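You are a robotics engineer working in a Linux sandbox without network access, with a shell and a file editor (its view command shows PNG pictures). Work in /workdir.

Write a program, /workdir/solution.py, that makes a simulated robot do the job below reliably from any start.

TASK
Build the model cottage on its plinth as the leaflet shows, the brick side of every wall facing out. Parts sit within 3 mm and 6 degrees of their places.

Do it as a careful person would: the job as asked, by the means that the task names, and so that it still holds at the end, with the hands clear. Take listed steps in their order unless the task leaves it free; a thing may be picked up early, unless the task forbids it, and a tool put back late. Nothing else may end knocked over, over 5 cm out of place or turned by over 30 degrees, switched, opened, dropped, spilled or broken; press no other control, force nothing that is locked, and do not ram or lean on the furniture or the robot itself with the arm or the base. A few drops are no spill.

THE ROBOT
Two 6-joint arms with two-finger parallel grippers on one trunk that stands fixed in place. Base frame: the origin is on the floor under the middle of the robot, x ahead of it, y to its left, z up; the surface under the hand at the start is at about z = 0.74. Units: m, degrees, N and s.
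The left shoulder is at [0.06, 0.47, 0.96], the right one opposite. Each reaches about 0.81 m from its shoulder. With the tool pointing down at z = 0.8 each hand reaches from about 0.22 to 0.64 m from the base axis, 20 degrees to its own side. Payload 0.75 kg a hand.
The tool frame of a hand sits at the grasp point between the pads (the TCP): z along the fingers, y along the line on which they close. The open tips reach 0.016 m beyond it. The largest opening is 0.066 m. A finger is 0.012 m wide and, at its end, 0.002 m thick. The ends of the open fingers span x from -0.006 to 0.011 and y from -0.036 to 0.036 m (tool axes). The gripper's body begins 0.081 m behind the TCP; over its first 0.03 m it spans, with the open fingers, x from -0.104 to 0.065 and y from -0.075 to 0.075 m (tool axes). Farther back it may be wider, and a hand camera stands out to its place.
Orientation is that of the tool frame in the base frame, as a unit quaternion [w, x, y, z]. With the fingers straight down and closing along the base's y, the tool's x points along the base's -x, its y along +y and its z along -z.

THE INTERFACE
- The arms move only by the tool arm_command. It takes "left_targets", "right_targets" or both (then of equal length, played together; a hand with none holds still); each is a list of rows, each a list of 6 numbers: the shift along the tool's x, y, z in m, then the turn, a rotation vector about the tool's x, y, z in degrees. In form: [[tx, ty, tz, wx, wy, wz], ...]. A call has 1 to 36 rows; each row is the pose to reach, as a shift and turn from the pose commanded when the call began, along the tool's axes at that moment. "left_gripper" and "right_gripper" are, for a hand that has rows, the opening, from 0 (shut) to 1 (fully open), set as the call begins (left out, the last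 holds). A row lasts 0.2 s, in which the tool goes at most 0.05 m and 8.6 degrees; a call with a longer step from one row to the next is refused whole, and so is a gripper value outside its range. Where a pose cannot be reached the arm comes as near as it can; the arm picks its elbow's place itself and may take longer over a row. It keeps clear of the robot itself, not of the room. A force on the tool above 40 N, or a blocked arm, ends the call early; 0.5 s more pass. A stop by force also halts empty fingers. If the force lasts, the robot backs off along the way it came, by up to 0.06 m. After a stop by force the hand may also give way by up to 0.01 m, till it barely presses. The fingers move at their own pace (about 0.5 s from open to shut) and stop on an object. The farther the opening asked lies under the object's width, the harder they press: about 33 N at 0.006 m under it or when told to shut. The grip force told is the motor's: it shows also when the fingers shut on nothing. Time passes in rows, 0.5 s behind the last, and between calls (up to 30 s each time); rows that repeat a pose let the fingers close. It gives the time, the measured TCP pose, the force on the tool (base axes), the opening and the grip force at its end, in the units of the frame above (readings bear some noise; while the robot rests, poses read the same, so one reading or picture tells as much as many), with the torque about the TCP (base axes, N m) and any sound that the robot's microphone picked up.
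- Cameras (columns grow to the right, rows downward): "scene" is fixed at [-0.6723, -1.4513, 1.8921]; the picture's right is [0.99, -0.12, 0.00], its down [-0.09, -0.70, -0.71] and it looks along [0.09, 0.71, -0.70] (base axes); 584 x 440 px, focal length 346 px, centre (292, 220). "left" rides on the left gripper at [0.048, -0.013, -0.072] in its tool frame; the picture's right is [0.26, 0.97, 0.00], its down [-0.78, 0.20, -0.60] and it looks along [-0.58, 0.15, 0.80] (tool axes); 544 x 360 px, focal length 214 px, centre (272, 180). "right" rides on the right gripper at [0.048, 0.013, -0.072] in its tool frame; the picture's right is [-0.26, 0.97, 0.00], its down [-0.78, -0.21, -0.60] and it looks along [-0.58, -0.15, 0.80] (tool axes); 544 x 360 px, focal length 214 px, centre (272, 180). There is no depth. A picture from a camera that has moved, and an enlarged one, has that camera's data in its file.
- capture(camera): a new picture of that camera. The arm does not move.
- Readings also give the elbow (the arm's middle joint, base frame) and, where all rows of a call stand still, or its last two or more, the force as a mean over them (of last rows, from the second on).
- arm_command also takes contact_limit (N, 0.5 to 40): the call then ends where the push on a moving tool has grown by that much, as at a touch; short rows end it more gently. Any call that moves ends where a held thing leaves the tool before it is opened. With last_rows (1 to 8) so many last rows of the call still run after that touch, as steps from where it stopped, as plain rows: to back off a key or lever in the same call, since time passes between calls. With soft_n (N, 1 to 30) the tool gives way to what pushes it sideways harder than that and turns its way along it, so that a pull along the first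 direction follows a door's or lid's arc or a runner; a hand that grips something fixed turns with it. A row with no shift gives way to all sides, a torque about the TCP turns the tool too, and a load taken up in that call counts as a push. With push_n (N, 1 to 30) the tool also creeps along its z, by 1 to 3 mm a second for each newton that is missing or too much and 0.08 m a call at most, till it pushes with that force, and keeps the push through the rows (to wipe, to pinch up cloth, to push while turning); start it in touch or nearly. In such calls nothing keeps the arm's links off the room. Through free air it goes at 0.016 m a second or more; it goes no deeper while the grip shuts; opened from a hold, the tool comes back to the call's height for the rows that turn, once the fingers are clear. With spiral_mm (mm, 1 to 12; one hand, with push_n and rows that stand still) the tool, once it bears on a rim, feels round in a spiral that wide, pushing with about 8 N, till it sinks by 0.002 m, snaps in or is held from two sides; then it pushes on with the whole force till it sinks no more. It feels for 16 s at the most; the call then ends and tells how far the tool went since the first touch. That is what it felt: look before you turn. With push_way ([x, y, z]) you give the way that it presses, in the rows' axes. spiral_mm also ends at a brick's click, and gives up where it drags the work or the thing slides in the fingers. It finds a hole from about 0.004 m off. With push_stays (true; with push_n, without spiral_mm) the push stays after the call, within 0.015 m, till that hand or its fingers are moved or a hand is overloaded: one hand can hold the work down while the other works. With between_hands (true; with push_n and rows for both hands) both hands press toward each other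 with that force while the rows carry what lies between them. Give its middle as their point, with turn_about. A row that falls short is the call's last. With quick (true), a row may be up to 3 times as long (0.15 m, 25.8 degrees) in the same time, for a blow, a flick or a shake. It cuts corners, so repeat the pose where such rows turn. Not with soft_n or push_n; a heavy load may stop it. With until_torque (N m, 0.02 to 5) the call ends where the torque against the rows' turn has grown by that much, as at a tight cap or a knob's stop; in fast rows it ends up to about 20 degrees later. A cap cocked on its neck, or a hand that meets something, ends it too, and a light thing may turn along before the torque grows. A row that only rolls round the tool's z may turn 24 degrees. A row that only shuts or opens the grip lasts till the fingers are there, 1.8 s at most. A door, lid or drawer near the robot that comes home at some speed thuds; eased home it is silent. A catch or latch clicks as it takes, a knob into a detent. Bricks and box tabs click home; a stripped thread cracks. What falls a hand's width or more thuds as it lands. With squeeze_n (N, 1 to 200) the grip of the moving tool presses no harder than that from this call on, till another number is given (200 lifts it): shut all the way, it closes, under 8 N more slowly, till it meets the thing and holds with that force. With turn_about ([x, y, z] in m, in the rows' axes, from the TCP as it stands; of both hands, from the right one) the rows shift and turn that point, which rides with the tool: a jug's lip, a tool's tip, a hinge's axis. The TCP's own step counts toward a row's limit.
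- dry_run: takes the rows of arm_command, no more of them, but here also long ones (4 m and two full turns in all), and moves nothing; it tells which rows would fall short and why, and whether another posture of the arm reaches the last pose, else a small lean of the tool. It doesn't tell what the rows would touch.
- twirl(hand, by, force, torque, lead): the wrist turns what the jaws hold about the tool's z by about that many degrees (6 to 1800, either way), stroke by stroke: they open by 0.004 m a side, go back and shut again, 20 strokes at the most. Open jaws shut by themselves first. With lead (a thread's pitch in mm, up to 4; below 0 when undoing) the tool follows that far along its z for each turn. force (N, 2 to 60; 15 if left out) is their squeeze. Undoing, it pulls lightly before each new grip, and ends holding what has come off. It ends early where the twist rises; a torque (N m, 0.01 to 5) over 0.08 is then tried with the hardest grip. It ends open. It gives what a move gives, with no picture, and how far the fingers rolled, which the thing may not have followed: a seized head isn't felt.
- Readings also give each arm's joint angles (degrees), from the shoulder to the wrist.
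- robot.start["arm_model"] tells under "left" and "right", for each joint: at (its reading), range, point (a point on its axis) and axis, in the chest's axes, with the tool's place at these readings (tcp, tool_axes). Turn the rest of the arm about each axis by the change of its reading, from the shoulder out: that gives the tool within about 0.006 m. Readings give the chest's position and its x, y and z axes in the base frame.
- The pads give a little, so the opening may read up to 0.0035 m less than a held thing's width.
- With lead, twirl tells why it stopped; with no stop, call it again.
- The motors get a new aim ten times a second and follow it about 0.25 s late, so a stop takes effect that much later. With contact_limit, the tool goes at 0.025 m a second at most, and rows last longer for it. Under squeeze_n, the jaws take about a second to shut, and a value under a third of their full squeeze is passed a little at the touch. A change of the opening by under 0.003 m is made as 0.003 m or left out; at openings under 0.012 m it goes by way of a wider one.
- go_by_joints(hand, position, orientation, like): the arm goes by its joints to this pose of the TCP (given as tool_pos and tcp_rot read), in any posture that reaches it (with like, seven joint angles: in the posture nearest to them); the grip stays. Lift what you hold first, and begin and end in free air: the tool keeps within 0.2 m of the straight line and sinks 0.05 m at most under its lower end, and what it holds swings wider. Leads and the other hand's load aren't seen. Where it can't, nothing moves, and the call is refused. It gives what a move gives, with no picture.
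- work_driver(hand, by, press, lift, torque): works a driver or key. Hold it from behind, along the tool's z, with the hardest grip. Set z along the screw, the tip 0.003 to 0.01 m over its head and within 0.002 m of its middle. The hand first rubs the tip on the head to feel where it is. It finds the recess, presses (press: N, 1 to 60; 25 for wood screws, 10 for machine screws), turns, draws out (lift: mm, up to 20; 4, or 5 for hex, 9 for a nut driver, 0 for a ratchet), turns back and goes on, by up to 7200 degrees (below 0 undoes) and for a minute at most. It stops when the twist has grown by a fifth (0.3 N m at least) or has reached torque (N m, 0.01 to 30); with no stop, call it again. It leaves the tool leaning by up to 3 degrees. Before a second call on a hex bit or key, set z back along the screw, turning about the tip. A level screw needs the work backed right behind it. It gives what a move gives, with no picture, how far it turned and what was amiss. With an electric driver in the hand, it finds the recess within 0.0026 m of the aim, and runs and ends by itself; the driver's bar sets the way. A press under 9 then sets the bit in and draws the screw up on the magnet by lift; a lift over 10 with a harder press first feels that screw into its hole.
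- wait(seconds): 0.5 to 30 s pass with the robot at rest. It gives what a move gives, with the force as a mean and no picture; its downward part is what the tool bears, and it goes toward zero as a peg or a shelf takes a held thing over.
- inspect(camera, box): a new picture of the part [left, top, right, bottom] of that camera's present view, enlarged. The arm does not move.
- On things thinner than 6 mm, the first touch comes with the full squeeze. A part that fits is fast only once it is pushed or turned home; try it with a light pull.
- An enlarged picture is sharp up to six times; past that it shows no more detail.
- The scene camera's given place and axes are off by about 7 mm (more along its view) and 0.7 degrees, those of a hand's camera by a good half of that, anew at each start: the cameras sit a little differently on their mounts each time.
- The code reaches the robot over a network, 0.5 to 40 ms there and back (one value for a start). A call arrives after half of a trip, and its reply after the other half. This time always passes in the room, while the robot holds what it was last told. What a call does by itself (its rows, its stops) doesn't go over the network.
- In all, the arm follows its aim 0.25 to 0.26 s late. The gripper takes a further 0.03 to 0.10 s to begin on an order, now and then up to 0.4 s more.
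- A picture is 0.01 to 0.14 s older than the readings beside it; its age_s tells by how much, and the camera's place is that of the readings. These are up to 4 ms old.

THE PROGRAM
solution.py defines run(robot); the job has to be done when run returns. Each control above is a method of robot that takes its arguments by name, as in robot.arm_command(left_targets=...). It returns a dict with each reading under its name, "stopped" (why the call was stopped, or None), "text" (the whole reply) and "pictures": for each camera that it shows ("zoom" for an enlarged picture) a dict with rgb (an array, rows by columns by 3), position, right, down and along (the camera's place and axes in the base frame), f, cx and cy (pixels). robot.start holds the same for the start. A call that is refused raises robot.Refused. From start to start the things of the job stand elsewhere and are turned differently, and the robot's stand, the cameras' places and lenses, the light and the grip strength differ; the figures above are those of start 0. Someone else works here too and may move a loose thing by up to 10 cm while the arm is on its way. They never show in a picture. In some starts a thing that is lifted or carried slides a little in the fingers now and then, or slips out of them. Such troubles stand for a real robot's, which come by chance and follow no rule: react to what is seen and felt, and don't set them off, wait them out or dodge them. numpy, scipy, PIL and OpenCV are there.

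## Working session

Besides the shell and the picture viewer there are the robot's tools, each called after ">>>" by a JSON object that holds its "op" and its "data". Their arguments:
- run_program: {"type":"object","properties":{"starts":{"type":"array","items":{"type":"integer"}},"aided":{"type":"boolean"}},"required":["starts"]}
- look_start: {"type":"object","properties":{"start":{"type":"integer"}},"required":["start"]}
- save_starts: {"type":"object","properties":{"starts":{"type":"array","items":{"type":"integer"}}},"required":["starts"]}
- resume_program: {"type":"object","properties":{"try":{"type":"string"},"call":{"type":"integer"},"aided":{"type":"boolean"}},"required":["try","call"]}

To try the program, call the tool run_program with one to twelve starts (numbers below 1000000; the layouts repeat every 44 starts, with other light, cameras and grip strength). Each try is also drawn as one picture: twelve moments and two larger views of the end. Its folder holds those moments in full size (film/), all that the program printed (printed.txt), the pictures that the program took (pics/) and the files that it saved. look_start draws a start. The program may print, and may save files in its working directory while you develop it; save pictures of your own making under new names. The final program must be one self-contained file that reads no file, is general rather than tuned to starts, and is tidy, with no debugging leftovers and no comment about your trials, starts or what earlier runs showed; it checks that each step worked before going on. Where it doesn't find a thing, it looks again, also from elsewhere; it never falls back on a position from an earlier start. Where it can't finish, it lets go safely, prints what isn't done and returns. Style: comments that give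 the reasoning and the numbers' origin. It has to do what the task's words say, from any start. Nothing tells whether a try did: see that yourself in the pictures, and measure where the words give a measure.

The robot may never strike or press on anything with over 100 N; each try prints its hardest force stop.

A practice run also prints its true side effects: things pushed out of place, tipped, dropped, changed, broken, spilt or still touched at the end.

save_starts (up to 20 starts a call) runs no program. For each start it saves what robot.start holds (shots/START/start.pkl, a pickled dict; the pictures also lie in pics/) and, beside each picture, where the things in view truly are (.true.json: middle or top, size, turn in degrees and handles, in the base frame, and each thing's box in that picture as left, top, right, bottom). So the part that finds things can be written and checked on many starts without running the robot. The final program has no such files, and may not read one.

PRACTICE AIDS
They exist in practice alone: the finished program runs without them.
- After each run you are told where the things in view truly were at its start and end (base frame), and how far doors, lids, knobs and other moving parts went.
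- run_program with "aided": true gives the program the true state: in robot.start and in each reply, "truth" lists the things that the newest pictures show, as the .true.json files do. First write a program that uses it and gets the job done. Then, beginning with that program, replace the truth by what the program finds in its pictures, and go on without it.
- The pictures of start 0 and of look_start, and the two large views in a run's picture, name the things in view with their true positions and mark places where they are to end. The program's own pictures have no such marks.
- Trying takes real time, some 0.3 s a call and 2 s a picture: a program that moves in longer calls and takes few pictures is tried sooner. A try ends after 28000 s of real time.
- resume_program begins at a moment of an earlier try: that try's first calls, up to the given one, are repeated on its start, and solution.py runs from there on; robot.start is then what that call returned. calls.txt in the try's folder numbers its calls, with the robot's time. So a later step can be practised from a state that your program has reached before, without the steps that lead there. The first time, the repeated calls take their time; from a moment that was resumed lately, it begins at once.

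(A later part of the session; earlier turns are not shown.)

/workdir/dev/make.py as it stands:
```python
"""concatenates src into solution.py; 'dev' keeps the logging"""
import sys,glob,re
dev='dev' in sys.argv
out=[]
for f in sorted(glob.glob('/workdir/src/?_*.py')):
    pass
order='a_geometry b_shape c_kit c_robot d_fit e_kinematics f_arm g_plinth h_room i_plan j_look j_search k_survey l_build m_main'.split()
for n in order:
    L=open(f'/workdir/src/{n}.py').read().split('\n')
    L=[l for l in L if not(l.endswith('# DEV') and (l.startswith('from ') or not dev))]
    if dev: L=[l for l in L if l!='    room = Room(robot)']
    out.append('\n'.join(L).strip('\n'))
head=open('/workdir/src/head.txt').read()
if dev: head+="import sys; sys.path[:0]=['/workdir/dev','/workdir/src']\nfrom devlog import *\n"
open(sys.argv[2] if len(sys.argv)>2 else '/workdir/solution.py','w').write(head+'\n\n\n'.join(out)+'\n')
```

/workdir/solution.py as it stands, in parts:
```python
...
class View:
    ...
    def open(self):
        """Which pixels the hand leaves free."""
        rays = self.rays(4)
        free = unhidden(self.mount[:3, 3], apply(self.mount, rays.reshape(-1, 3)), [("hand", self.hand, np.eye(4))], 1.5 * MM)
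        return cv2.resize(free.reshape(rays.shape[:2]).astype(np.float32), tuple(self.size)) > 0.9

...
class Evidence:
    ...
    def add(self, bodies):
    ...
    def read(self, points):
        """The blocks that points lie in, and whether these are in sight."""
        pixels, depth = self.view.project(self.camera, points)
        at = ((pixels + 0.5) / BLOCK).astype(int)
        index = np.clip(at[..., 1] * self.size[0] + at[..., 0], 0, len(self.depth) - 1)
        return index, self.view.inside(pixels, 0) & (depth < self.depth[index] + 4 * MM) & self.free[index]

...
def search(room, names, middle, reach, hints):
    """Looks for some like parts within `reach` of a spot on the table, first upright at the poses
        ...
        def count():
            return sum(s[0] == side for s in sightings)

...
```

```bash
cd /workdir; cat src/c_robot.py src/f_arm.py src/h_room.py
```

```text
from c_kit import *  # DEV


def block_shape(*bodies):
    s = Shape()
    for corners in bodies:
        s.solid(corners)
    return s.finish()


@functools.lru_cache(maxsize=None)
def hand_shape(side, opening):
    """A hand in the tool's axes, its fingers so many whole millimetres apart; measured in
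    pictures from the other hand."""
    finger = (np.r_[box_corners((-3, 7), (0, 2), (16,)), box_corners((-18, 19), (4, 21.5), (-30,)),
                    box_corners((-27, 27), (5, 28), (-52,))],
              box_corners((12, 32), (5, 26), (-55, -39)), np.r_[box_corners((-25, 25), (4, 28), (-60, -52)),
                                                               box_corners((-17, 17), (4, 28), (-76,))])
    lens = np.array([55, -14 if side == "left" else 14, -81])
    return block_shape(
        *((corners + [0, opening / 2, 0]) * [1, sign, 1] for corners in finger for sign in (1, -1)),
        np.r_[box_corners((-18, 18), (-76, 76), (-98, -74)), box_corners((-24, 24), (-25, 25), (-98, -80))],  # rail
        box_corners((-70, 16), (-23, 23), (-136, -85)),                                      # motor
        box_corners((-23, 23), (-23, 23), (-13, 13)) @ rot(EY * 25 * DEG).T + [-86, 0, -117],  # idle camera
        box_corners((-9, 9), (-9, 9), (-9, 9)) @ rot(EY * -36 * DEG).T + lens,               # camera
        box_corners((25, 50), (lens[1] - 4, lens[1] + 4), (-90, -78)),                       # its stalk
        np.r_[circle(0, 0, -132, 38, 8), circle(0, 0, -230, 38, 8)])                         # wrist


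FOREARM_SHAPE = block_shape(np.r_[circle(0, 0, -30, 36, 8), circle(0, 0, 300, 36, 8)])
# The table, and the robot's own trunk, shoulders and mast (base axes); the trunk as large as dry runs take it to be.
SURROUNDINGS = block_shape(box_corners((100, 1500), (-1200, 1200), (600, 1000 * TABLE)),
                           box_corners((-300, 177), (-560, 560), (600, 875)),
                           box_corners((-300, 140), (-560, 560), (600, 980)),
                           box_corners((-300, 100), (-130, 130), (980, 1900)))
# Until the kit has been looked at, or while a part is missing, the hands stay over the tallest part (the
# stack on the plinth), farther out over the leaflet, and off the nearest that the room's sides can be.
UNKNOWN = block_shape(box_corners((200, 900), (-700, 700), (700, 930)), box_corners((700, 900), (-400, 400), (700, 1020)),
                      box_corners((-300, 900), (645, 700), (700, 2000)), box_corners((450, 900), (-700, -620), (700, 2000)))
# Other things lie beyond the boards at either side; then come the room's wall on the left and a shelf
# on the right. Origin: on the table midway between the boards.
OUTSKIRTS = block_shape(box_corners((-150, 480), (-800, -440), (0, 50)), box_corners((-150, 480), (520, 800), (0, 50)),
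                        box_corners((-800, 480), (715, 800), (0, 1200)), box_corners((80, 480), (-800, -740), (0, 1200)))
from c_robot import *  # DEV
from d_fit import *  # DEV
from e_kinematics import *  # DEV
from devlog import *  # DEV

# A joint sags in step with the lever of the weight that it bears (per metre), and stops short of its
# aim by its friction, which at the shoulder also grows with that lever. The figures come from moving
# the joints to and fro all over the reach; they leave a scatter of 0.5 mm a move.
SAG = np.array([0, 2.46, 1.19, 3.87, 2.51, 0]) * DEG
FRICTION = np.array([0.14, 0.56, 0.52, 0.18, 0.30, 0.18]) * DEG
LOAD_FRICTION = np.array([0, 1.14, 0, 0, 0, 0]) * DEG
SWING = np.array([0.08, 0, 0.12, 0.2, 0.2, 0.7]) * DEG     # each moves a held part by about 0.8 mm
FULL_OPENING = 0.066
PICTURE = np.array([544, 360])


def opening_of(width):
    return int(round(width / MM))


def camera_of(picture):
    U, _, V = np.linalg.svd(np.stack([picture["right"], picture["down"], picture["along"]], 1))
    return pose(picture["position"], U @ V)


class Arm:
    """One arm. `q` and `tool` are its true angles and pose: the readings plus the offsets found.
    `bias` is what the last look showed to be left of the error; it holds near that place only."""

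    def __init__(self, robot, side):
        self.robot, self.side = robot, side
        self.offsets, self.bias = np.zeros(6), np.eye(4)
        self.take(robot.start)
        self.guess_aim()
        picture = robot.start["pictures"][side]
        self.f = picture["f"]
        self.told_mount = self.mount = inv(forward(side, self.reading)) @ camera_of(picture)

    @property
    def q(self):
        return self.reading + self.offsets

    @property
    def tool(self):
        return self.bias @ forward(self.side, self.q)

    def take(self, reply):
        self.reading = read_joints(self.side, reply)
        self.width = reply[self.side + "_width"]
        self.force = np.array(reply[self.side + "_ft_force"])

    def play(self, q):
        """The joints' sag and friction in a posture."""
        tool, axes, points = chain(self.side, q)
        levers = cross(apply(tool, (0, 0, -0.1)) - points, axes)[:, 2]       # of the hand,
        levers[1] += 0.5 * cross(points[2] - points[1], axes[1])[2]         # and of the elbow at half its weight
        return SAG * levers, FRICTION + LOAD_FRICTION * np.abs(levers)

    def guess_aim(self):
        """Rows count from the motors' aim, which is not told: not at the start, nor after a stop."""
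        self.aim, self.free_moves = self.reading - self.play(self.reading)[0], 0

    def aims(self, path, stride):
        """Aims that take the joints through `path`, each leading by its friction the way it turns."""
        here, aims, lead = self.reading, [self.aim], np.zeros(6)
        for goal in np.asarray(path) - self.offsets:
            way = goal - here
            if (lead * way < -0.1 * DEG).any():     # the motors lag, and would cut the corner
                aims += aims[-1:] * 2
            lead = np.sign(way) * (np.abs(way) > 0.05 * DEG)
            distance, angle = apart(*(forward(self.side, here + way * np.arange(k, k + 8)[:, None] / 8)
                                      for k in (0, 1)))
            rows = 8 * max(distance.max() / stride, angle.max() / min(7.5 * DEG, 200 * DEG * stride))
            for share in np.linspace(0, 1, int(rows) + 2):      # the first only takes up the friction
                sag, friction = self.play(here + share * way)
                aim = here + share * way - sag + lead * friction
                if np.abs(aim - aims[-1]).max() > 1e-5:
                    aims.append(aim)
            here = goal
        return aims[1:] or aims

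    def send(self, aims, **options):
        """Plays aims in calls of 36 rows; returns why the arm was stopped, if it was. Turning
        back through the shoulder's friction may alone be more than a row can go."""
        before = np.array([self.aim, *aims[:-1]])
        distance, angle = apart(forward(self.side, before), forward(self.side, np.array(aims)))
        aims = [a + (b - a) * k / n for a, b, n in zip(before, aims, np.maximum(distance / 0.046, angle / (8 * DEG)).astype(int) + 1)
                for k in range(1, n + 1)]
        for first in range(0, len(aims), 36):
            batch = aims[first:first + 36]
            local = inv(forward(self.side, self.aim)) @ forward(self.side, np.array(batch))
            rows = np.c_[local[:, :3, 3], rotvec(local[:, :3, :3]) / DEG]
            reply = self.robot.arm_command(**{self.side + "_targets": rows.tolist()}, **options)
            self.take(reply)
            self.aim = batch[-1]
            stopped = reply["stopped"] or next((key for key in reply if "out of reach" in key), None)
            if stopped:
                self.guess_aim()
                return stopped
        return None

    def follow(self, path, stride=0.03, touching=False, **options):
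        """Goes through the true joint angles of `path`, `stride` metres a row at most. In free air,
        what the turning joints leave undone tells how far the aim is misjudged; that is averaged."""
        turning = np.ptp([self.q, *path], axis=0) > 0.2 * DEG
        stopped = self.send(self.aims(path, stride), **options)
        note_move(self, path, touching, stopped)  # DEV
        if not stopped and not touching:
            self.free_moves += 1
            self.aim = self.aim + turning * (self.q - path[-1]) * max(0.3, 1 / self.free_moves)
        return stopped

    def jiggle(self, goal, size=1.0):
        """Presses on toward a posture with the shoulder while the other joints swing through their
        friction, which otherwise keeps a chamfer from guiding the hand."""
        goal = goal - self.offsets
        sag, friction = self.play(goal)
        leads = hadamard(8)[:, [1, 0, 2, 3, 5, 6]] * (friction + size * SWING)
        return self.send(list(np.repeat(np.r_[leads, [leads.mean(0)]], 2, 0) + goal - sag))

    def grip(self, opening, squeeze=200):
        return self.send([self.aim] * 2, squeeze_n=squeeze,
                         **{self.side + "_gripper": float(np.clip(opening / FULL_OPENING, 0, 1))})

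    def picture(self, points=None):
        """A new picture; with `points`, enlarged so that it just holds them (six times at most)."""
        if points is None:
            picture = self.robot.capture(camera=self.side)["pictures"][self.side]
        else:
            local = apply(inv(self.tool @ self.mount), points)
            pixels = np.clip(local[:, :2] / np.maximum(local[:, 2:], 0.02) * self.f + PICTURE / 2, 0, PICTURE)
            size = PICTURE * np.clip((np.ptp(pixels, axis=0) / PICTURE).max() * 1.1, 1 / 6, 1)
            corner = np.clip((pixels.min(0) + pixels.max(0) - size) / 2, 0, PICTURE - size)
            box = [int(round(v)) for v in np.r_[corner, corner + size]]
            picture = self.robot.inspect(camera=self.side, box=box)["pictures"]["zoom"]
        # The arm creeps at rest; the picture tells where it is now.
        now = change_to(forward(self.side, self.reading), camera_of(picture) @ inv(self.told_mount))
        J = joint_jacobian(self.side, self.reading) / spread(0.01, 0.1)[:, None]
        self.reading = self.reading + np.linalg.solve(J.T @ J + np.eye(6) / (0.1 * DEG) ** 2,
                                                      J.T @ (now / spread(0.01, 0.1)))
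        return View(picture, self.side, forward(self.side, self.q), self.mount, hand_shape(self.side, opening_of(self.width)))


def calibrate(arms, sightings, plinth):
    """Finds the joints' offsets, the cameras' mounts and the plinth's place that explain all
    sightings: (side, readings, plinth in the camera's axes, covariance). Returns the plinth's
    pose and each sighting's misfit in standard deviations."""
    scale = np.r_[np.tile(np.r_[np.full(6, 3 * DEG), spread(0.5, 4)], 2), 0.1, 0.1, 1]
    sides = np.array([SIDES.index(s[0]) for s in sightings])
    readings, seen = (np.array([s[k] for s in sightings]) for k in (1, 2))
    # Offsets and mounts explain the hand's pose to about 0.2 degree and 0.6 mm.
    whiten = np.array([np.linalg.inv(np.linalg.cholesky(s[3] + np.diag(spread(0.2, 0.6) ** 2))) for s in sightings])

    def unpack(x):
        x = x * scale
        found = [(x[12 * i:12 * i + 6], nudged(arms[side].told_mount, x[12 * i + 6:12 * i + 12]))
                 for i, side in enumerate(SIDES)]
        return found, upright(plinth[0, 3] + x[24], plinth[1, 3] + x[25], plinth[2, 3], yaw_of(plinth) + x[26])

    def misfit(x):
        found, place = unpack(x)
        cameras = np.zeros_like(seen)
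        for i, (offsets, mount) in enumerate(found):
            cameras[sides == i] = forward(SIDES[i], readings[sides == i] + offsets) @ mount
        return np.r_[(whiten @ change_to(place, cameras @ seen)[:, :, None]).ravel(), x]

    rough = least_squares(misfit, np.zeros(27), max_nfev=6)
    result = least_squares(misfit, rough.x, loss="soft_l1", f_scale=2.0, max_nfev=15)
    found, place = unpack(result.x)
    for side, (offsets, mount) in zip(SIDES, found):
        arms[side].offsets, arms[side].mount = offsets, mount
    return place, np.sqrt((result.fun[:-27].reshape(-1, 6) ** 2).mean(1))
from f_arm import *  # DEV

# ----------------------------------------------------------------------------
# Moving about without touching anything
# ----------------------------------------------------------------------------
OTHER = dict(zip(SIDES, SIDES[::-1]))
DOWN = np.diag([-1.0, 1, -1])
# The joints' ranges less a margin. The elbow stays bent by 15 degrees, as a stretched arm
# is hard to steer, and the wrist by 18, as its two roll joints would line up.
LOWEST = np.array([-110, -60, 26, -168, 18, -168]) * DEG
HIGHEST = np.array([110, 67, 150, 168, 121, 168]) * DEG
EFFORT = np.array([1.5, 1.5, 1.2, 0.6, 0.6, 0.35])      # how much a joint's turning counts in a way's length
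HOME = {side: inverse(side, pose((0.24, y, 1.10), DOWN)) for side, y in zip(SIDES, (0.5, -0.5))}


class Trouble(Exception):
    """A step did not work; the message says what was seen or felt."""


def allowed(Q, by=0.0):
    """Within the ranges, widened by so much; the bulky side of the hand must not fold back against the forearm."""
    folded = Q[..., 4] + 22 * DEG * np.maximum(0, -np.cos(Q[..., 5])) > HIGHEST[4] + by
    return ((Q > LOWEST - by) & (Q < HIGHEST + by)).all(-1) & ~folded


def strain(Q):
    """A cost for postures near full stretch, a straight wrist or the ends of the ranges."""
    room = np.minimum(Q - LOWEST, HIGHEST - Q) / (np.array([10, 10, 22, 60, 20, 20]) * DEG)
    return (np.clip(1 - room, 0, 1) ** 2).sum(-1)


class Room:
    """The arms, and the things as far as they are known."""

    def __init__(self, robot):
        self.robot = robot
        self.arms = {side: Arm(robot, side) for side in SIDES}
        self.shapes = {"surroundings": SURROUNDINGS}
        self.places = {"surroundings": np.eye(4)}       # things at rest
        self.bases = {}                                 # name -> the board or plinth that it rests on
        self.built = {}                                 # name -> its place on the plinth
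        self.lost = dict.fromkeys(NAMES)                # name -> where it was last, if it has been seen
        self.held = {}                                  # side -> (name, pose in the tool)
        self.widths = {}                                # side -> the opening read when it was gripped
        self.doubtful = {}                              # name -> its pose: built in, but not seen to sit right
        self.unsure = set()                             # parts that were found lying anyhow, perhaps taken for a lookalike
        self.blocked = []                               # (side, pose) that a hand did not get to
        self.first_plinth = None                        # the pose that the plinth was found at
        self.setbacks = 0                               # troubles since the last part went in

    def imagined(self):
        """A copy, to try out a guess in."""
        twin = copy.copy(self)
        twin.__dict__.update({key: dict(value) for key, value in vars(self).items() if isinstance(value, dict)})
        return twin

    def holder(self, name):
        return next((side for side in self.held if self.held[side][0] == name), None)

    def pose_of(self, name):
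        side = self.holder(name)
        return self.arms[side].tool @ self.held[side][1] if side else self.places[name]

    def links(self, side, Q, width):
        """An arm's bodies at many postures: [(name, shape, poses)]."""
        tool, axes, points = chain(side, Q)
        y, z = axes[..., 2, :], axes[..., 3, :]
        return [(side, hand_shape(side, opening_of(width)), tool),
                (side + " forearm", FOREARM_SHAPE, pose(points[..., 2, :], np.stack([cross(y, z), y, z], -1)))]

    def bodies(self, sides=SIDES, without=()):
        """All that is there now, with the given arms and their loads: [(name, shape, pose)]."""
        found = [(name, self.shapes[name], T) for name, T in self.places.items()]
        for side in sides:
            arm = self.arms[side]
            found += [(name, shape, arm.bias @ T) for name, shape, T in self.links(side, arm.q, arm.width)]
            if side in self.held:
                name, grasp = self.held[side]
                found.append((name, self.shapes[name], arm.tool @ grasp))
        return [body for body in found if body[0] not in without]

    def gaps(self, side, Q, others, width=None, load=None, cap=0.025):
        """How clear an arm, with a load (shape, pose in the tool), stays of other bodies."""
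        moving = self.links(side, Q, self.arms[side].width if width is None else width)
        if load:
            moving.append((None, load[0], moving[0][2] @ load[1]))
        return clearance(solids_of(moving), solids_of(others), cap)

    def load(self, side):
        if side in self.held:
            return self.shapes[self.held[side][0]], self.held[side][1]
        return None

    def route(self, side, goal, margin):
        """Via points from here to a posture, or None: the shortest way through a net of likely
        postures, whose links are checked only when a way uses them."""
        start, others, load = self.arms[side].q, self.bodies([OTHER[side]]), self.load(side)
        ends = np.array([start, goal])
        tools, end_gaps = forward(side, ends), np.maximum(self.gaps(side, ends, others, load=load), 0)
        nodes = [ends, [HOME[side]]]
        for d in (0.04, 0.09, 0.16):
            nodes += [inverse(side, shifted(tools, EZ * d)), inverse(side, tools @ pose(-EZ * d)),
                      ends - np.array([0, 2.2 * d, 0, 0, 0, 0]), ends + np.array([0, -4 * d, 2.5 * d, 0, 0, 0])]
        nodes = np.concatenate(nodes)
        likely = nodes[np.isfinite(nodes).all(1)]
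        a, b = likely[RANDOM.integers(len(likely), size=(2, 70))]
        nodes = np.r_[likely, a + (b - a) * RANDOM.random((70, 6)) + RANDOM.normal(size=(70, 6)) * 6 * DEG]

        def clear(Q):
            # Close to the ends the way need not be clearer than they are.
            away = np.linalg.norm(forward(side, Q)[:, None, :3, 3] - tools[:, :3, 3], axis=2)
            need = np.minimum(margin, (end_gaps - 1.5 * MM + 0.15 * away).min(1))
            return (self.gaps(side, Q, others, load=load, cap=margin) >= need) | (need < 0)

        nodes = nodes[(np.arange(len(nodes)) < 2) | allowed(nodes) & clear(nodes)]
        costs = np.linalg.norm((nodes[:, None] - nodes) * EFFORT, axis=2) + 0.2
        checked = set()
        for _ in range(200):
            total, previous = dijkstra(costs, indices=0, return_predecessors=True)
            if not np.isfinite(total[1]):
                break
            way = [1]
            while way[0]:
                way.insert(0, previous[way[0]])
            for i, k in set(zip(way, way[1:])) - checked:
                share = np.linspace(0, 1, int(costs[i, k] / 0.025))[:, None]     # about every centimetre
                if not clear(nodes[i] + share * (nodes[k] - nodes[i])).all():
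                    costs[i, k] = costs[k, i] = 0
                    break
                checked.add((i, k))
            else:
                return nodes[way[1:]]
        return None

    def draw_back(self, side):
        """Takes a hand away from what it is close to: empty fingers backward and a load straight up,
        unless another way gets it clear much sooner."""
        arm, others = self.arms[side], self.bodies([OTHER[side]])
        for _ in range(4):
            ways = 0.03 * unit([EZ if side in self.held else -arm.tool[:3, 2], EZ, EZ + EX, EX, EY, -EY])
            Q = inverse(side, shifted(arm.tool, ways[:, None] * np.linspace(0, 1, 4)[:, None]))
            able = allowed(Q, 4 * DEG).all(1)
            if not able.any():
                break
            gaps = self.gaps(side, Q[able].reshape(-1, 6), others, load=self.load(side)).reshape(-1, 4)
            merit = np.where(gaps.min(1) > gaps[:, 0] - 2 * MM, gaps.sum(1) + 0.03 * (np.flatnonzero(able) == 0), -np.inf)
            if gaps[0, 0] > 0.015 or merit.max() == -np.inf:
                break
            self.feel(side, shifted(arm.tool, ways[able][merit.argmax()]))

    def send_home(self, side):
        self.draw_back(side)
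        self.visit(side, HOME[side])

    def go(self, side, goal, onward=()):
        """Brings an arm to a posture, from which its hand is to go straight on to the poses `onward`.
        The other arm goes home if it is in the way."""
        other, Q = OTHER[side], np.array([goal, *(inverse(side, tool) for tool in onward)])
        if not np.isfinite(goal).all():
            raise Trouble(f"a pose is out of the {side} arm's reach")
        theirs = [body for body in self.bodies([other]) if body[0] not in self.places]
        if other not in self.held and self.gaps(side, Q[np.isfinite(Q).all(1)], theirs, load=self.load(side)).min() < 0.022:
            self.send_home(other)
        if not self.visit(side, goal):
            self.draw_back(side)
            if not self.visit(side, goal):
                self.send_home(other)
                if not (self.visit(side, goal) or self.visit(side, goal, margin=0.007)):
                    raise Trouble(f"no free way for the {side} arm")

    def open_wide(self, side):
        """Gets the fingers of an empty hand out of its camera's way, if they have the room."""
        arm = self.arms[side]
        if (side not in self.held and arm.width < FULL_OPENING - 3 * MM
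                and self.gaps(side, arm.q[None], self.bodies([OTHER[side]]), FULL_OPENING)[0] > 6 * MM):
            arm.grip(FULL_OPENING)

    def go_home(self):
        for side in sorted(SIDES, key=lambda side: -self.arms[side].tool[2, 3]):
            self.go(side, HOME[side])

    def visit(self, side, posture, margin=0.016):
        """Brings an arm to a posture if the way is free as things stand, and tells whether it was."""
        if np.abs(self.arms[side].q - posture).max() < 0.01:
            return True
        way = self.route(side, posture, margin)
        if way is not None:
            self.arms[side].bias = np.eye(4)
            self.follow(side, way)
        return way is not None

    def follow(self, side, path, stride=None, **options):
        stopped = self.arms[side].follow(path, stride or (0.025 if side in self.held else 0.04), **options)
        self.check_load(side)
        if stopped:
            raise Trouble(f"the {side} arm was stopped: {stopped}")

    def line(self, side, goals):
        """The postures along straight ways of the tool from pose to pose."""
        corners, way = inv(self.arms[side].bias) @ [self.arms[side].tool, *goals], []
        for a, b in zip(corners, corners[1:]):
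            distance, angle = apart(a, b)
            n = int(max(distance / 0.03, angle / (8 * DEG))) + 1
            way.extend(nudged(a, change_to(a, b) * np.arange(1, n + 1)[:, None] / n))
        path = inverse(side, np.array(way))
        if not ((path > LOWEST - 9 * DEG) & (path < HIGHEST + 4 * DEG)).all():
            raise Trouble(f"a straight move is out of the {side} arm's reach")
        return path

    def slide(self, side, *goals, stride=0.012, touching=False):
        self.follow(side, self.line(side, goals), stride, touching=touching)

    def feel(self, side, *goals, stride=0.005):
        """A slow straight move that may end on something. Friction alone changes the force reading by up to 15 N."""
        stopped = self.arms[side].follow(self.line(side, goals), stride, touching=True, contact_limit=20)
        self.check_load(side)
        return stopped

    def check_load(self, side):
        """The thinnest part, the door, reads 3.7 mm between the pads."""
        if side in self.held:
            name, width = self.held[side][0], self.arms[side].width
            change, self.widths[side] = width - self.widths[side], width
            if width < 2 * MM:
                grasp = self.held.pop(side)[1]
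                if not self.holder(name):
                    self.lost[name] = self.arms[side].tool @ grasp
                raise Trouble(f"the {name} has left the {side} hand")
            if abs(change) > 2 * MM:
                raise Trouble(f"the {name} has shifted in the {side} hand")

    def viewpoints(self, side, points, distance, others, elevation=(25, 90), count=250, margin=0.02):
        """Free postures that aim the camera at points, their cameras, and which points each one sees."""
        arm, n = self.arms[side], 30 * count
        self.open_wide(side)
        bearing, roll = RANDOM.uniform(-np.pi, np.pi, (2, n))
        R = about(2, bearing) @ about(1, np.pi / 2 + RANDOM.uniform(*elevation, n) * DEG) @ about(2, roll)
        # The fingers leave the picture free from the tool's z axis to 25 degrees beside it.
        turn = R @ about(1, 12 * DEG)
        eyes = (points.min(0) + points.max(0)) / 2 - RANDOM.uniform(*distance, (n, 1)) * R[:, :, 2]
        Q = inverse(side, pose(eyes - turn @ arm.mount[:3, 3], turn))
        Q = Q[allowed(Q) & (np.abs(Q[:, 3]) < 100 * DEG)][:2 * count]
        Q = Q[self.gaps(side, Q, others, load=self.load(side), cap=margin) >= margin][:count]
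        return Q, forward(side, Q) @ arm.mount, self.visible(side, Q, points, real(others))

    def visible(self, side, Q, points, others):
        """For each posture, which of the points are in the picture and not hidden."""
        arm, tools = self.arms[side], forward(side, Q)
        local = (points - tools[:, None, :3, 3]) @ tools[:, :3, :3]
        seen = (local - arm.mount[:3, 3]) @ arm.mount[:3, :3]
        free = (np.abs(seen[..., :2]) * arm.f < seen[..., 2:] * (PICTURE / 2 - 6)).all(2)
        own = [(side, hand_shape(side, opening_of(arm.width)), np.eye(4))]
        own += [("load", *self.load(side))] if side in self.held else []
        free[free] = unhidden(arm.mount[:3, 3], local[free], own, 2 * MM)
        view, point = np.nonzero(free)
        free[free] = unhidden((tools @ arm.mount)[view, :3, 3], points[point], others, -0.5 * MM)
        return free


def real(bodies):
    """Without the margins that are only kept clear of."""
    return [body for body in bodies if body[0] not in ("surroundings", "outskirts", "unknown")]


def solids_of(bodies):
    return [(solid, T) for _, shape, T in bodies for solid in shape.solids]
```

```bash
cd /workdir; cat src/l_build.py src/m_main.py
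```

```text
from k_survey import *  # DEV

# ----------------------------------------------------------------------------
# Taking, handing over and building in
# ----------------------------------------------------------------------------


def close_on(room, side, name, grasp, sides, slack, landmarks=()):
    """From before a thing: measures it, goes to it and shuts the fingers."""
    arm, width = room.arms[side], part_of(name).width
    for _ in range(3):
        if not look(room, sides, name, slack, landmarks):
            raise Trouble(f"the {name} is not where it was")
        tool = room.pose_of(name) @ grasp
        distance, angle = apart(arm.tool, tool @ BACK)
        if distance < 9 * MM and angle < 5 * DEG:
            break
        room.slide(side, tool @ BACK)
    for tolerance in (2.5, 3, 3.5, 4):      # a short correction scatters more than a new approach does
        room.slide(side, tool @ pose(0.55 * BACK[:3, 3]))
        room.feel(side, tool, stride=0.008)
        note("close", name, change_to(tool, arm.tool) / spread(1, 1), arm.force)  # DEV
        if apart(arm.tool, tool)[0] < tolerance * MM:
            break
    else:
        room.blocked.append((side, tool))
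        raise Trouble(f"the {side} hand met something on its way to the {name}")
    opening = arm.width
    arm.grip(0)
    if not -3.5 * MM < arm.width - width < 1.5 * MM:     # the pads give by up to 3.5 mm
        found = arm.width
        arm.grip(opening)
        raise Trouble(f"the {side} hand shut to {found / MM:.1f} mm, which is not the {name}")
    room.held[side], room.widths[side] = (name, inv(grasp)), arm.width


def take_hold(room, name, side, grasp, width):
    """Grips a thing at rest, which takes up so much room between the fingers."""
    tool = room.places[name] @ grasp
    room.arms[side].grip(approach_costs(room, side, tool[None], room.bodies((), [name]), width)[1][0])
    room.go(side, inverse(side, tool @ BACK), [tool, shifted(tool, EZ * lift_height(room, name))])
    close_on(room, side, name, grasp, [side], LOOSE_SLACK, neighbours(room, middle_of(room, name), [name]))


def pick(room, name, side, grasp):
    arm, lift = room.arms[side], lift_height(room, name)
    take_hold(room, name, side, grasp, part_of(name).width)
    take_away(room, name)
    if room.feel(side, shifted(arm.tool, EZ * lift)):
        raise Trouble(f"the {name} is caught")
    note("lifted", name, arm.width, arm.force)  # DEV


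def hand_over(room, name, giver, take):
    taker, opening = OTHER[giver], part_of(name).width + TIGHT + 3 * MM
    posture = meeting(room, name, giver, inv(room.held[giver][1]), take)
    if posture is None:
        raise Trouble(f"the hands cannot meet with the {name}")
    room.go(giver, posture)
    room.arms[taker].grip(opening)
    room.go(taker, inverse(taker, room.pose_of(name) @ take @ BACK))
    close_on(room, taker, name, take, SIDES, GRIP_SLACK)
    note("both hold", room.arms[giver].force, room.arms[taker].force)  # DEV
    room.arms[giver].grip(opening)
    del room.held[giver]
    room.slide(giver, room.arms[giver].tool @ BACK)
    room.check_load(taker)


def let_go(room, side, base=None):
    """Opens the fingers as far as there is room, and draws them back."""
    arm, name = room.arms[side], room.held[side][0]
    T = room.pose_of(name)
    arm.grip(approach_costs(room, side, arm.tool[None], room.bodies((), [name]), part_of(name).width)[1][0])
    del room.held[side]
    if name not in room.built:
        put(room, name, T, base)
    room.slide(side, arm.tool @ BACK, touching=True)


def swivel(room, name):
    """A loose part that no arm can well take as it lies turns to the pads when they shut on it
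    askew. Does that if it helps, and tells whether it did."""
    part, T, others = part_of(name), room.places[name], room.bodies((), [name])
    in_a_hole = clearance(solids_of([(name, part.shape, T[None])]), solids_of(others), 0.01)[0] < -5 * MM
    if in_a_hole or pick_costs(room, name).min() < BARELY:
        return False
    pads, options = T @ part.grasps[0] @ pose(PAD), []
    for side, angle in itertools.product(SIDES, np.array([-45, -30, -15, 15, 30, 45]) * DEG):
        tools = pose(pads[:, :3, 3], rot(EZ * angle) @ pads[:, :3, :3]) @ pose(-PAD)
        width = min((part.width + 0.02 * abs(np.sin(angle))) / np.cos(angle), FULL_OPENING - TIGHT)     # pads 20 mm wide
        costs = (approach_costs(room, side, tools, others + [(name, part.shape, T)], width)[0] + part.grasps[1] + 3 * abs(angle) +
                 0.5 * rise_costs(room, side, tools, others, part.width, (0, lift_height(room, name))))
        options.append((costs.min(), side, inv(T) @ tools[costs.argmin()], width))
    cost, side, grasp, width = min(options, key=lambda option: option[0])
    note("swivel", name, cost, side, width, (T @ grasp)[:3, 2], apply(grasp, PAD) / MM)  # DEV
    if cost < BARELY:
        take_hold(room, name, side, grasp, width)
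        note("swivelled", room.arms[side].width, room.arms[side].force)  # DEV
        let_go(room, side)
        lose(room, name)
    return cost < BARELY


def turn_plinth(room, name, site):
    """If no arm can well bring a part to its site, turns the plinth and draws it nearer by its stack, gripped as
    low as can be: to 16 degrees and 20 mm from where it first lay at the most. Tells whether it did."""
    def reach(state):
        return min(place_costs(state, name, state.places["plinth"] @ site, side, part_of(name).grasps[0])[0].min() for side in SIDES)

    if "stack" not in room.built or reach(room) < BARELY:
        return False
    stack, options = PARTS["stack"], []
    grasps = stack.grasps[0]
    for turn, shift in itertools.product((-16, 16), (0, -20)):
        after = room.imagined()
        move_base(after, "plinth", nudged(room.first_plinth, spread((0, 0, turn), (shift, 0, 0))))
        gap = clearance(solids_of([(None, SHAPES["plinth"], after.places["plinth"][None])]),
                        solids_of([body for body in room.bodies(()) if body[0] in RACKS]), 0.01)[0]
        for side in SIDES if gap > 5 * MM else ():
            costs = sum(approach_costs(state, side, state.places["stack"] @ grasps, state.bodies((), ["stack"]), stack.width)[0]
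                        for state in (room, after)) + 30 * (grasps @ np.r_[PAD, 1])[:, 2]
            options.append((costs.min() + reach(after), side, grasps[costs.argmin()], after.places["plinth"]))
    cost, side, grasp, goal = min(options, key=lambda option: option[0], default=[np.inf] * 4)
    note("turn plinth", [round(o[0], 1) for o in options])  # DEV
    if cost < BARELY:
        take_hold(room, "stack", side, grasp, stack.width)
        riding = inv(room.arms[side].tool) @ room.places["plinth"]
        try:
            room.feel(side, goal @ inv(riding))
            note("turned", change_to(goal @ inv(riding), room.arms[side].tool) / spread(1, 1), room.arms[side].force)  # DEV
        finally:
            move_base(room, "plinth", room.arms[side].tool @ riding)
            let_go(room, side)
        with keeping_high(room):
            find_again(room, "plinth")
            note("plinth off its goal", change_to(goal, room.places["plinth"]) / spread(1, 1))  # DEV
        review(room, BASES[:2])
    return cost < BARELY


class Insertion:
    """Builds in the part that a hand holds, while the other hand's camera watches. Heights count from its seat."""

    def __init__(self, room, side, site):
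        self.room, self.side, self.arm, self.site = room, side, room.arms[side], site
        self.name = room.held[side][0]
        self.part = part_of(self.name)
        # Walls slide between two piers, and the pot goes on the stack. These guides stand loosely, so the
        # part is aimed at their tops as they are seen. The roof hides the stack, and is aimed by the plinth.
        kind = "stack" if self.name == "pot" else "pier" if self.part.entry > 0.05 else None
        self.guides = sorted((n for n in room.built if kind_of(n) == kind), key=lambda n: apart(room.built[n], site)[0])[:2]
        self.lean = np.zeros(3)
        self.hover = self.part.entry + HOVER

    def target(self, height):
        return shifted(self.room.places["plinth"] @ self.site, EZ * height + self.lean)

    def tool(self, height):
        return self.target(height) @ inv(self.room.held[self.side][1])

    def miss(self, height, points):
        """How far the part is from where it should be at that height, at points near it."""
        return apply(self.room.pose_of(self.name) @ inv(self.target(height)), points) - points

    def mouths(self):
        """Where the part first meets what it goes into."""
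        tops = [top_of(self.room, n, self.room.places[n]) for n in (["stack"] if self.name == "roof" else self.guides)]
        return np.array(tops or [self.target(0)[:3, 3]])

    def placing(self):
        """The cost, the best way round and the height to let go at, for the part as it is held."""
        room = self.room
        return [x[0] for x in place_costs(room, self.name, room.places["plinth"] @ self.site, self.side, inv(room.held[self.side][1])[None])]

    def way(self):
        """The hand's poses from waiting to drawing back."""
        last = self.tool(self.placing()[2])
        return np.array([self.tool(self.hover), self.tool(self.part.entry), last, last @ BACK])

    def sight(self, move, guesses=(None,), limit=0.6 * MM):
        room = self.room
        way = [("unknown", shape, T) for q in inverse(self.side, self.way()) if np.isfinite(q).all()
               for _, shape, T in room.links(self.side, q, self.part.width + ROOMY)]
        fit = observe(room, self.side, self.name, GRIP_SLACK, self.guides, self.mouths().mean(0), way, move, guesses, limit)
        if not fit:
            raise Trouble(f"the {self.name} is not seen in the hand")
        if self.guides:
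            back = room.places["plinth"] @ inv(fit.poses["plinth"])
            self.lean = (np.mean([top_of(room, n, back @ fit.poses[n]) for n in self.guides], 0) - self.mouths().mean(0)) * [1, 1, 0]

    def line_up(self):
        """Brings the part to just over its place. The joints stick and slip, the more so on a
        short way; so where the readings are off, it comes down anew from higher up."""
        height = self.part.entry + 4 * MM
        for attempt in range(5):
            if attempt or np.abs(self.miss(self.hover, self.mouths())[:, :2]).max() > 2 * MM:
                self.room.slide(self.side, self.tool(self.hover + 6 * MM))
            self.room.slide(self.side, self.tool(height))
            note("  line up", self.miss(height, self.mouths()).ravel() / MM)  # DEV
            if np.abs(self.miss(height, self.mouths())[:, :2]).max() < (0.7 + 0.15 * attempt) * MM:
                break

    def press(self, height, jiggles):
        """Whether the hand goes down to that height. The arm is soft: each millimetre that it
        falls short presses with one or two newtons."""
        room, arm = self.room, self.arm
        room.feel(self.side, self.tool(height))
        for size in (*jiggles, None):
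            note("  press", size, round(height / MM), change_to(self.tool(height), arm.tool) / spread(1, 1), arm.force)  # DEV
            if arm.tool[2, 3] - self.tool(height)[2, 3] < 2.5 * MM:
                return True
            if size:
                arm.jiggle(room.line(self.side, [self.tool(height)])[-1], size)
                room.check_load(self.side)
        return False

    def enter(self, height):
        """Whether the part gets in. A tenon is pushed along its own axis; a broad part that rests
        on one of its guides swings in the fingers instead, which only the cameras tell."""
        self.line_up()
        if not self.guides and self.name != "roof":
            return self.press(height, (1, 2))
        if not (self.press(height + 3.5 * MM, ()) and self.press(height, ())):
            return False
        lean = self.lean
        self.sight(move=False, limit=1.2 * MM)
        if self.name == "pot":      # which hides the stack's top now
            self.lean = lean
        miss = self.miss(height, self.mouths() + self.lean)
        note("  entered", miss.ravel() / MM)  # DEV
        return max(np.abs(miss[:, :2]).max(), miss[:, 2].max(), np.ptp(miss[:, 2])) < 4.5 * MM

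    def lower(self, inside):
        """Takes the part down from just inside its place; tells whether it may be let go. The roof is
        not pressed on the stack, nor left on it; by friction alone the hand may lag 7 mm."""
        roof = self.name == "roof"
        for height in np.arange(self.placing()[2] - 0.5 * MM, inside - 2 * MM, 0.022)[::-1]:
            if not (self.press(height, () if roof else (1, 2)) or roof and (self.arm.tool - self.tool(height))[2, 3] < 7 * MM):
                return not roof
        return True

    def release(self):
        """Lets go and looks how the part sits. If that was short of its seat, it may have stuck anywhere on its way down."""
        room, name = self.room, self.name
        left = room.pose_of(name)[2, 3] - self.target(0)[2, 3]
        note("seat", left / MM, self.arm.force)  # DEV
        let_go(room, self.side, "plinth")
        room.places[name] = self.target(0)
        guesses = [T for height in np.arange(0, max(left, 0) + 4 * MM, 6 * MM) for T in twins_of(room, name, self.target(height))]
        if not observe(room, self.side, name, spread(2, 1.5), (), middle_of(room, name), (), False, guesses, 0.9 * MM):
            raise Trouble(f"the {name} is not seen in its place")
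        if not (judge(room, name, room.places[name], 0.75) or look_closely(room, name, "plinth", 0.85)):
            raise Trouble(f"the {name} does not sit right")

    def arrive(self):
        """Brings the part to where it waits over its place, and tells whether that was far.
        If so it comes straight down the last 3 cm, as far as the arm's reach allows."""
        room, side, goal = self.room, self.side, self.tool(self.hover)
        far = np.greater(apart(self.arm.tool, goal), (0.025, 12 * DEG)).any()
        if far:
            above = inverse(side, shifted(goal, 0.03 * EZ))
            room.go(side, above if allowed(above) else inverse(side, goal), self.way())
        room.slide(side, goal)
        return far

    def run(self):
        room, side, name, inside = self.room, self.side, self.name, self.part.entry - 9 * MM
        for attempt in range(9):
            cost, turn, _ = self.placing()
            if not np.isfinite(cost):
                raise Trouble(f"the {name} has shifted in the hand")
            self.site = self.site @ turn
            self.sight(self.arrive() or attempt % 3 == 0, twins_of(room, name, room.pose_of(name)))
            distance, angle = apart(room.pose_of(name), self.target(self.hover))
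            note("hover", name, "lean", self.lean / MM, change_to(self.target(self.hover), room.pose_of(name)) / spread(1, 1))  # DEV
            # The arm's errors change with its posture, so a long correction is looked at again.
            if distance < 9 * MM and angle < 3 * DEG and np.isfinite(self.placing()[0]):
                if self.enter(inside) and self.lower(inside):
                    return self.release()
                room.slide(side, shifted(self.arm.tool, EZ * (self.tool(self.hover) - self.arm.tool)[2, 3]), touching=True)
        raise Trouble(f"the {name} does not go into its place")


def build(room, name, series, site):
    """Takes a part through a series of grasps to its site."""
    note("plan", name, [(s, (apply(g, PAD) / MM).round(), g[:3, 2]) for s, g in series])  # DEV
    if not room.held:
        pick(room, name, *series[0])
    for (giver, _), (_, take) in zip(series, series[1:]):
        hand_over(room, name, giver, take)
    checkpoint(room, "holding " + name)  # DEV
    Insertion(room, series[-1][0], site).run()
from l_build import *  # DEV

# ----------------------------------------------------------------------------
# The job, and getting over troubles
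# ----------------------------------------------------------------------------


def get_clear(room):
    """An empty hand goes first, as it may be round what the other one holds."""
    for side in sorted(SIDES, key=lambda side: side in room.held):
        with contextlib.suppress(Trouble):
            room.draw_back(side)


def remeasure_grip(room, side):
    """Shows a held part to the other hand, high over the kit. It may have swung about the pads,
    or have been taken for a lookalike."""
    name, grasp = room.held[side]
    if not any(room.visit(side, q, 0.03) for q in meeting_postures(side)[:5]):
        return
    views, T, shape = [], room.pose_of(name), room.shapes[name]
    scope = apply(T, shape.middle) + box_corners(*[(-shape.bounds.radius, shape.bounds.radius)] * 3)
    for _ in range(3):
        eyes = [(view.tool @ view.mount)[:3, 3] for view in views]
        watch(room, OTHER[side], [(*skin(room, name), 1.0)], room.bodies([side]), eyes)
        views.append(room.arms[OTHER[side]].picture(scope).kept())
    views.append(room.arms[side].picture(scope))
    swings = [pose(PAD, rot(EY * angle * DEG)) @ pose(-PAD) for angle in range(-90, 91, 15)]
    guesses = [room.arms[side].tool @ swing @ grasp for swing in swings] + list(twins_of(room, name, T)[1:])
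    fit = recognise(room, views, name, 2 * GRIP_SLACK, (), guesses)
    if fit:
        adopt(room, fit, name)


def set_down(room, side):
    """Lowers a held part on to a free spot of the table, on its broadest side that the hand allows, and lets go."""
    name, grasp = room.held[side]
    shape, n, others = room.shapes[name], 3000, room.bodies(())
    turns = Rotation.create_group("O").as_matrix()[RANDOM.integers(24, size=n)]
    T = pose(RANDOM.uniform((0.26, -0.6, 0), (0.6, 0.6, 0), (n, 3)), about(2, RANDOM.uniform(0, 7, n)) @ turns)
    heights = T[:, 2, :3] @ shape.corners.T
    T[:, 2, 3] = TABLE - heights.min(1)
    tools = T @ inv(grasp)
    costs = approach_costs(room, side, tools, others, part_of(name).width)[0] + 30 * np.ptp(heights, axis=1)
    free = clearance(solids_of([(name, shape, T)]), solids_of(real(others)), 0.03) > 0.02
    on_table = T[:, 0, 3] > room.places["outskirts"][0, 3] - 0.18 + shape.bounds.radius
    for k in cheapest(np.where(free & on_table, costs, np.inf), 20):
        above = inverse(side, shifted(tools[k], 0.04 * EZ))
        if allowed(above) and room.visit(side, above):
            room.feel(side, shifted(tools[k], -3 * MM * EZ))
            let_go(room, side)
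            return
    raise Trouble(f"there is no place to put the {name} down")


def recover(room):
    """After a trouble nothing is taken on trust."""
    get_clear(room)
    for side in list(room.held):
        remeasure_grip(room, side)
    review(room, BASES)


def make_way(room, names, site):
    """For when no series of grasps takes any of some like parts to the next site."""
    for side in list(room.held):
        return set_down(room, side)
    for name in names:
        T = room.places[name]
        if judge(room, name, T, 2):     # walled in a little off its place, or seen badly: it has to do
            room.doubtful[name] = T
            return None
    if not (turn_plinth(room, names[0], site) or any(swivel(room, name) for name in names)):
        raise Trouble(f"no arm can both take the {names[0]} and build it in")


def work(room):
    """Goes on from wherever things stand, till the cottage is built and has been looked over."""
    for _ in range(3 * len(NAMES)):
        find_lost(room)
        steps = [[name for name in names if name not in room.built] for names, _ in STEPS]
        names = next((names for names in steps if names), None)
        if not names:
            review(room, ["plinth"])
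            if len(room.built) == len(NAMES):
                return
            continue
        checkpoint(room, "before " + names[0])  # DEV
        for side in [side for side in room.held if room.held[side][0] not in names]:
            set_down(room, side)
        sites = free_sites(room, names[0])
        chosen = plan(room, names, sites)
        if not chosen:
            make_way(room, names, sites[0])
        elif room.held or not swivel(room, chosen[0]):
            build(room, *chosen, sites[0])
            room.setbacks = 0


def finish(room):
    """Leaves the hands empty and clear, and says how far the job has got."""
    for side in list(room.held):
        with contextlib.suppress(Trouble, room.robot.Refused):
            get_clear(room)
            set_down(room, side)
    with contextlib.suppress(Trouble, room.robot.Refused):
        get_clear(room)
        room.go_home()
    missing = [name for name in NAMES if name not in room.built]
    print("Not built in: " + ", ".join(missing) + "." if missing else "The cottage is built.")
    if room.doubtful:
        print("Not seen to sit right: " + ", ".join(room.doubtful) + ".")


def run(robot):
    room = Room(robot)
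    room = dev_start(robot, globals())  # DEV
    for attempt in range(20):
        try:
            if attempt and "leaflet" in room.places:
                recover(room)
            survey(room)
            work(room)
            break
        except (Trouble, robot.Refused, ValueError, LookupError) as trouble:     # the last two: a picture that makes no sense
            print(f"Trouble: {trouble}.")
            note("TROUBLE", trouble if isinstance(trouble, Trouble) else __import__("traceback").format_exc()); checkpoint(room, "trouble")  # DEV
            room.setbacks += 1
            if room.setbacks > 5:
                break
    finish(room)
```

```bash
cd /workdir; cat > dev/lint.py <<'E'
import ast,builtins,sys,symtable,re
src=open('/workdir/solution.py').read()
tree=ast.parse(src)
top=symtable.symtable(src,'s','exec')
glob={s.get_name() for s in top.get_symbols() if s.is_assigned() or s.is_imported() or s.is_namespace()}
used=set()
def walk(t):
    for s in t.get_symbols():
        if s.is_referenced() and (s.is_global() or t is top):
            used.add(s.get_name())
            if s.get_name() not in glob and not hasattr(builtins,s.get_name()): print('UNDEFINED',t.get_name(),s.get_name())
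    if t.get_type()=='function':
        def frees(c):
            r=set(c.get_frees()) if c.get_type()=='function' else set()
            for k in c.get_children(): r|=frees(k)
            return r
        fr=set()
        for c in t.get_children(): fr|=frees(c)
        for s in t.get_symbols():
            if s.is_local() and not s.is_referenced() and s.get_name() not in fr and s.get_name() not in('_','self','.0'): print('unused local',t.get_name(),t.get_lineno(),s.get_name())
    for c in t.get_children(): walk(c)
walk(top)
print('unused globals',glob-used-{'run'})
attrs={n.attr for n in ast.walk(tree) if isinstance(n,ast.Attribute) and isinstance(n.ctx,ast.Load)}
print('unused methods',[f.name for c in tree.body if isinstance(c,ast.ClassDef) for f in c.body if isinstance(f,ast.FunctionDef) and f.name not in attrs and not f.name.startswith('__')])
print('unused attrs',{n.attr for n in ast.walk(tree) if isinstance(n,ast.Attribute) and isinstance(n.ctx,ast.Store)}-attrs)
names=[n.name for n in tree.body if isinstance(n,(ast.FunctionDef,ast.ClassDef))]
print('dups',{n for n in names if names.count(n)>1})
print('long lines',[(i+1,len(l)) for i,l in enumerate(src.split('\n')) if len(l)>135])
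for i,l in enumerate(src.split('\n')):
    if re.search(r'DEV|note\(|checkpoint|open\(|pickle|trial|\brun\b \d|start \d|earlier|print\(',l): print(i+1,l[:160])
E
python dev/lint.py; python -c "
import time;t=time.time()
import solution;print(time.time()-t)"
```

```text
unused local grid 182 pitch
unused local within 318 x
unused local within 318 y
unused local within 318 by
unused local best_edges 792 best
unused local votes 957 name
unused local votes 957 frame
unused local genexpr 1193 k
unused local bodies 1338 without
unused local gaps 1565 opening
unused local gaps 1565 tools
unused local approach_costs 1608 others
unused local approach_costs 1608 way
unused local rise_costs 1618 tools
unused local pick_costs 1630 lift
unused local pick_costs 1630 tools
unused local pick_costs 1630 covered
unused local lambda 1740 c
unused local plan 1747 grasps
unused local plan 1747 blurred
unused local plan 1747 site
unused local plan 1747 pick
unused local neighbours 1819 point
unused local neighbours 1819 reach
unused local recognise 1871 views
unused local recognise 1871 slack
unused local recognise 1871 landmarks
unused local recognise 1871 factor
unused local genexpr 1910 k
unused local lookalikes 2029 size
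unused local gather 2111 scope
unused local confirm 2168 table
unused local sight 2248 misfits
unused local free_sites 2353 names
unused local sight 2621 back
unused local remeasure_grip 2741 grasp
unused globals {'_', 'DOWN'}
unused methods []
unused attrs {'force'}
dups set()
long lines [(520, 137), (926, 139), (1575, 137), (1834, 136), (1947, 139), (2313, 138), (2614, 141)]
109     """Directions without those that repeat an earlier one or its opposite."""
696     def open(self):
2052     """Improves each of some poses by trial and error, a share of the trials being lookalikes;
2153         trial = room.imagined()
2154         put(trial, name, T)
2155         fit = measure(trial, views, name, spread(3, 2.5))
2171     views, trial = [], room.imagined()
2173         put(trial, name, T)
2174         views += gather(trial, skin(trial, name, count=60)[0], 3, surround(trial, name, 0.025), views)
2297             trial = room.imagined()
2298             put(trial, base, shifted(T, -EZ * SHAPES[base].solids[0].corners[:, 2].max()))
2300                 put(trial, name, trial.places[base] @ riders[name], base)
2301             fit = measure(trial, views, base, spread((0.05, 0.05, 2), (5, 5, 0.2)), [*riders] + ["plinth"] * (base != "plinth"))
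2304                 room.__dict__.update(trial.__dict__)
2328     trial = room.imagined()
2329     put(trial, "leaflet", guesses[0])
2330     views = gather(trial, apply(guesses[0], SHAPES["leaflet"].edges[::3, 0] + (0, -0.01, 0.01)), 3, surround(trial, "leaflet", 0.07))
2331     fit = recognise(trial, views, "leaflet", spread((0.5, 0.3, 2), (12, 8, 1)), BASES, guesses)
2835     print("Not built in: " + ", ".join(missing) + "." if missing else "The cottage is built.")
2837         print("Not seen to sit right: " + ", ".join(room.doubtful) + ".")
2850             print(f"Trouble: {trouble}.")
2.781571865081787
```

```bash
cd /workdir; sed -i 's|        self.force = np.array(reply\[self.side + "_ft_force"\])$|&  # DEV|' src/f_arm.py; grep -n "_ft_force" src/f_arm.py; python dev/make.py; python dev/lint.py | grep -E "UNDEF|unused attrs"; cp solution.py dev/sol_clean_037.py; rm -rf src_037; cp -r src src_037
```

```text
50:        self.force = np.array(reply[self.side + "_ft_force"])  # DEV
unused attrs set()
```

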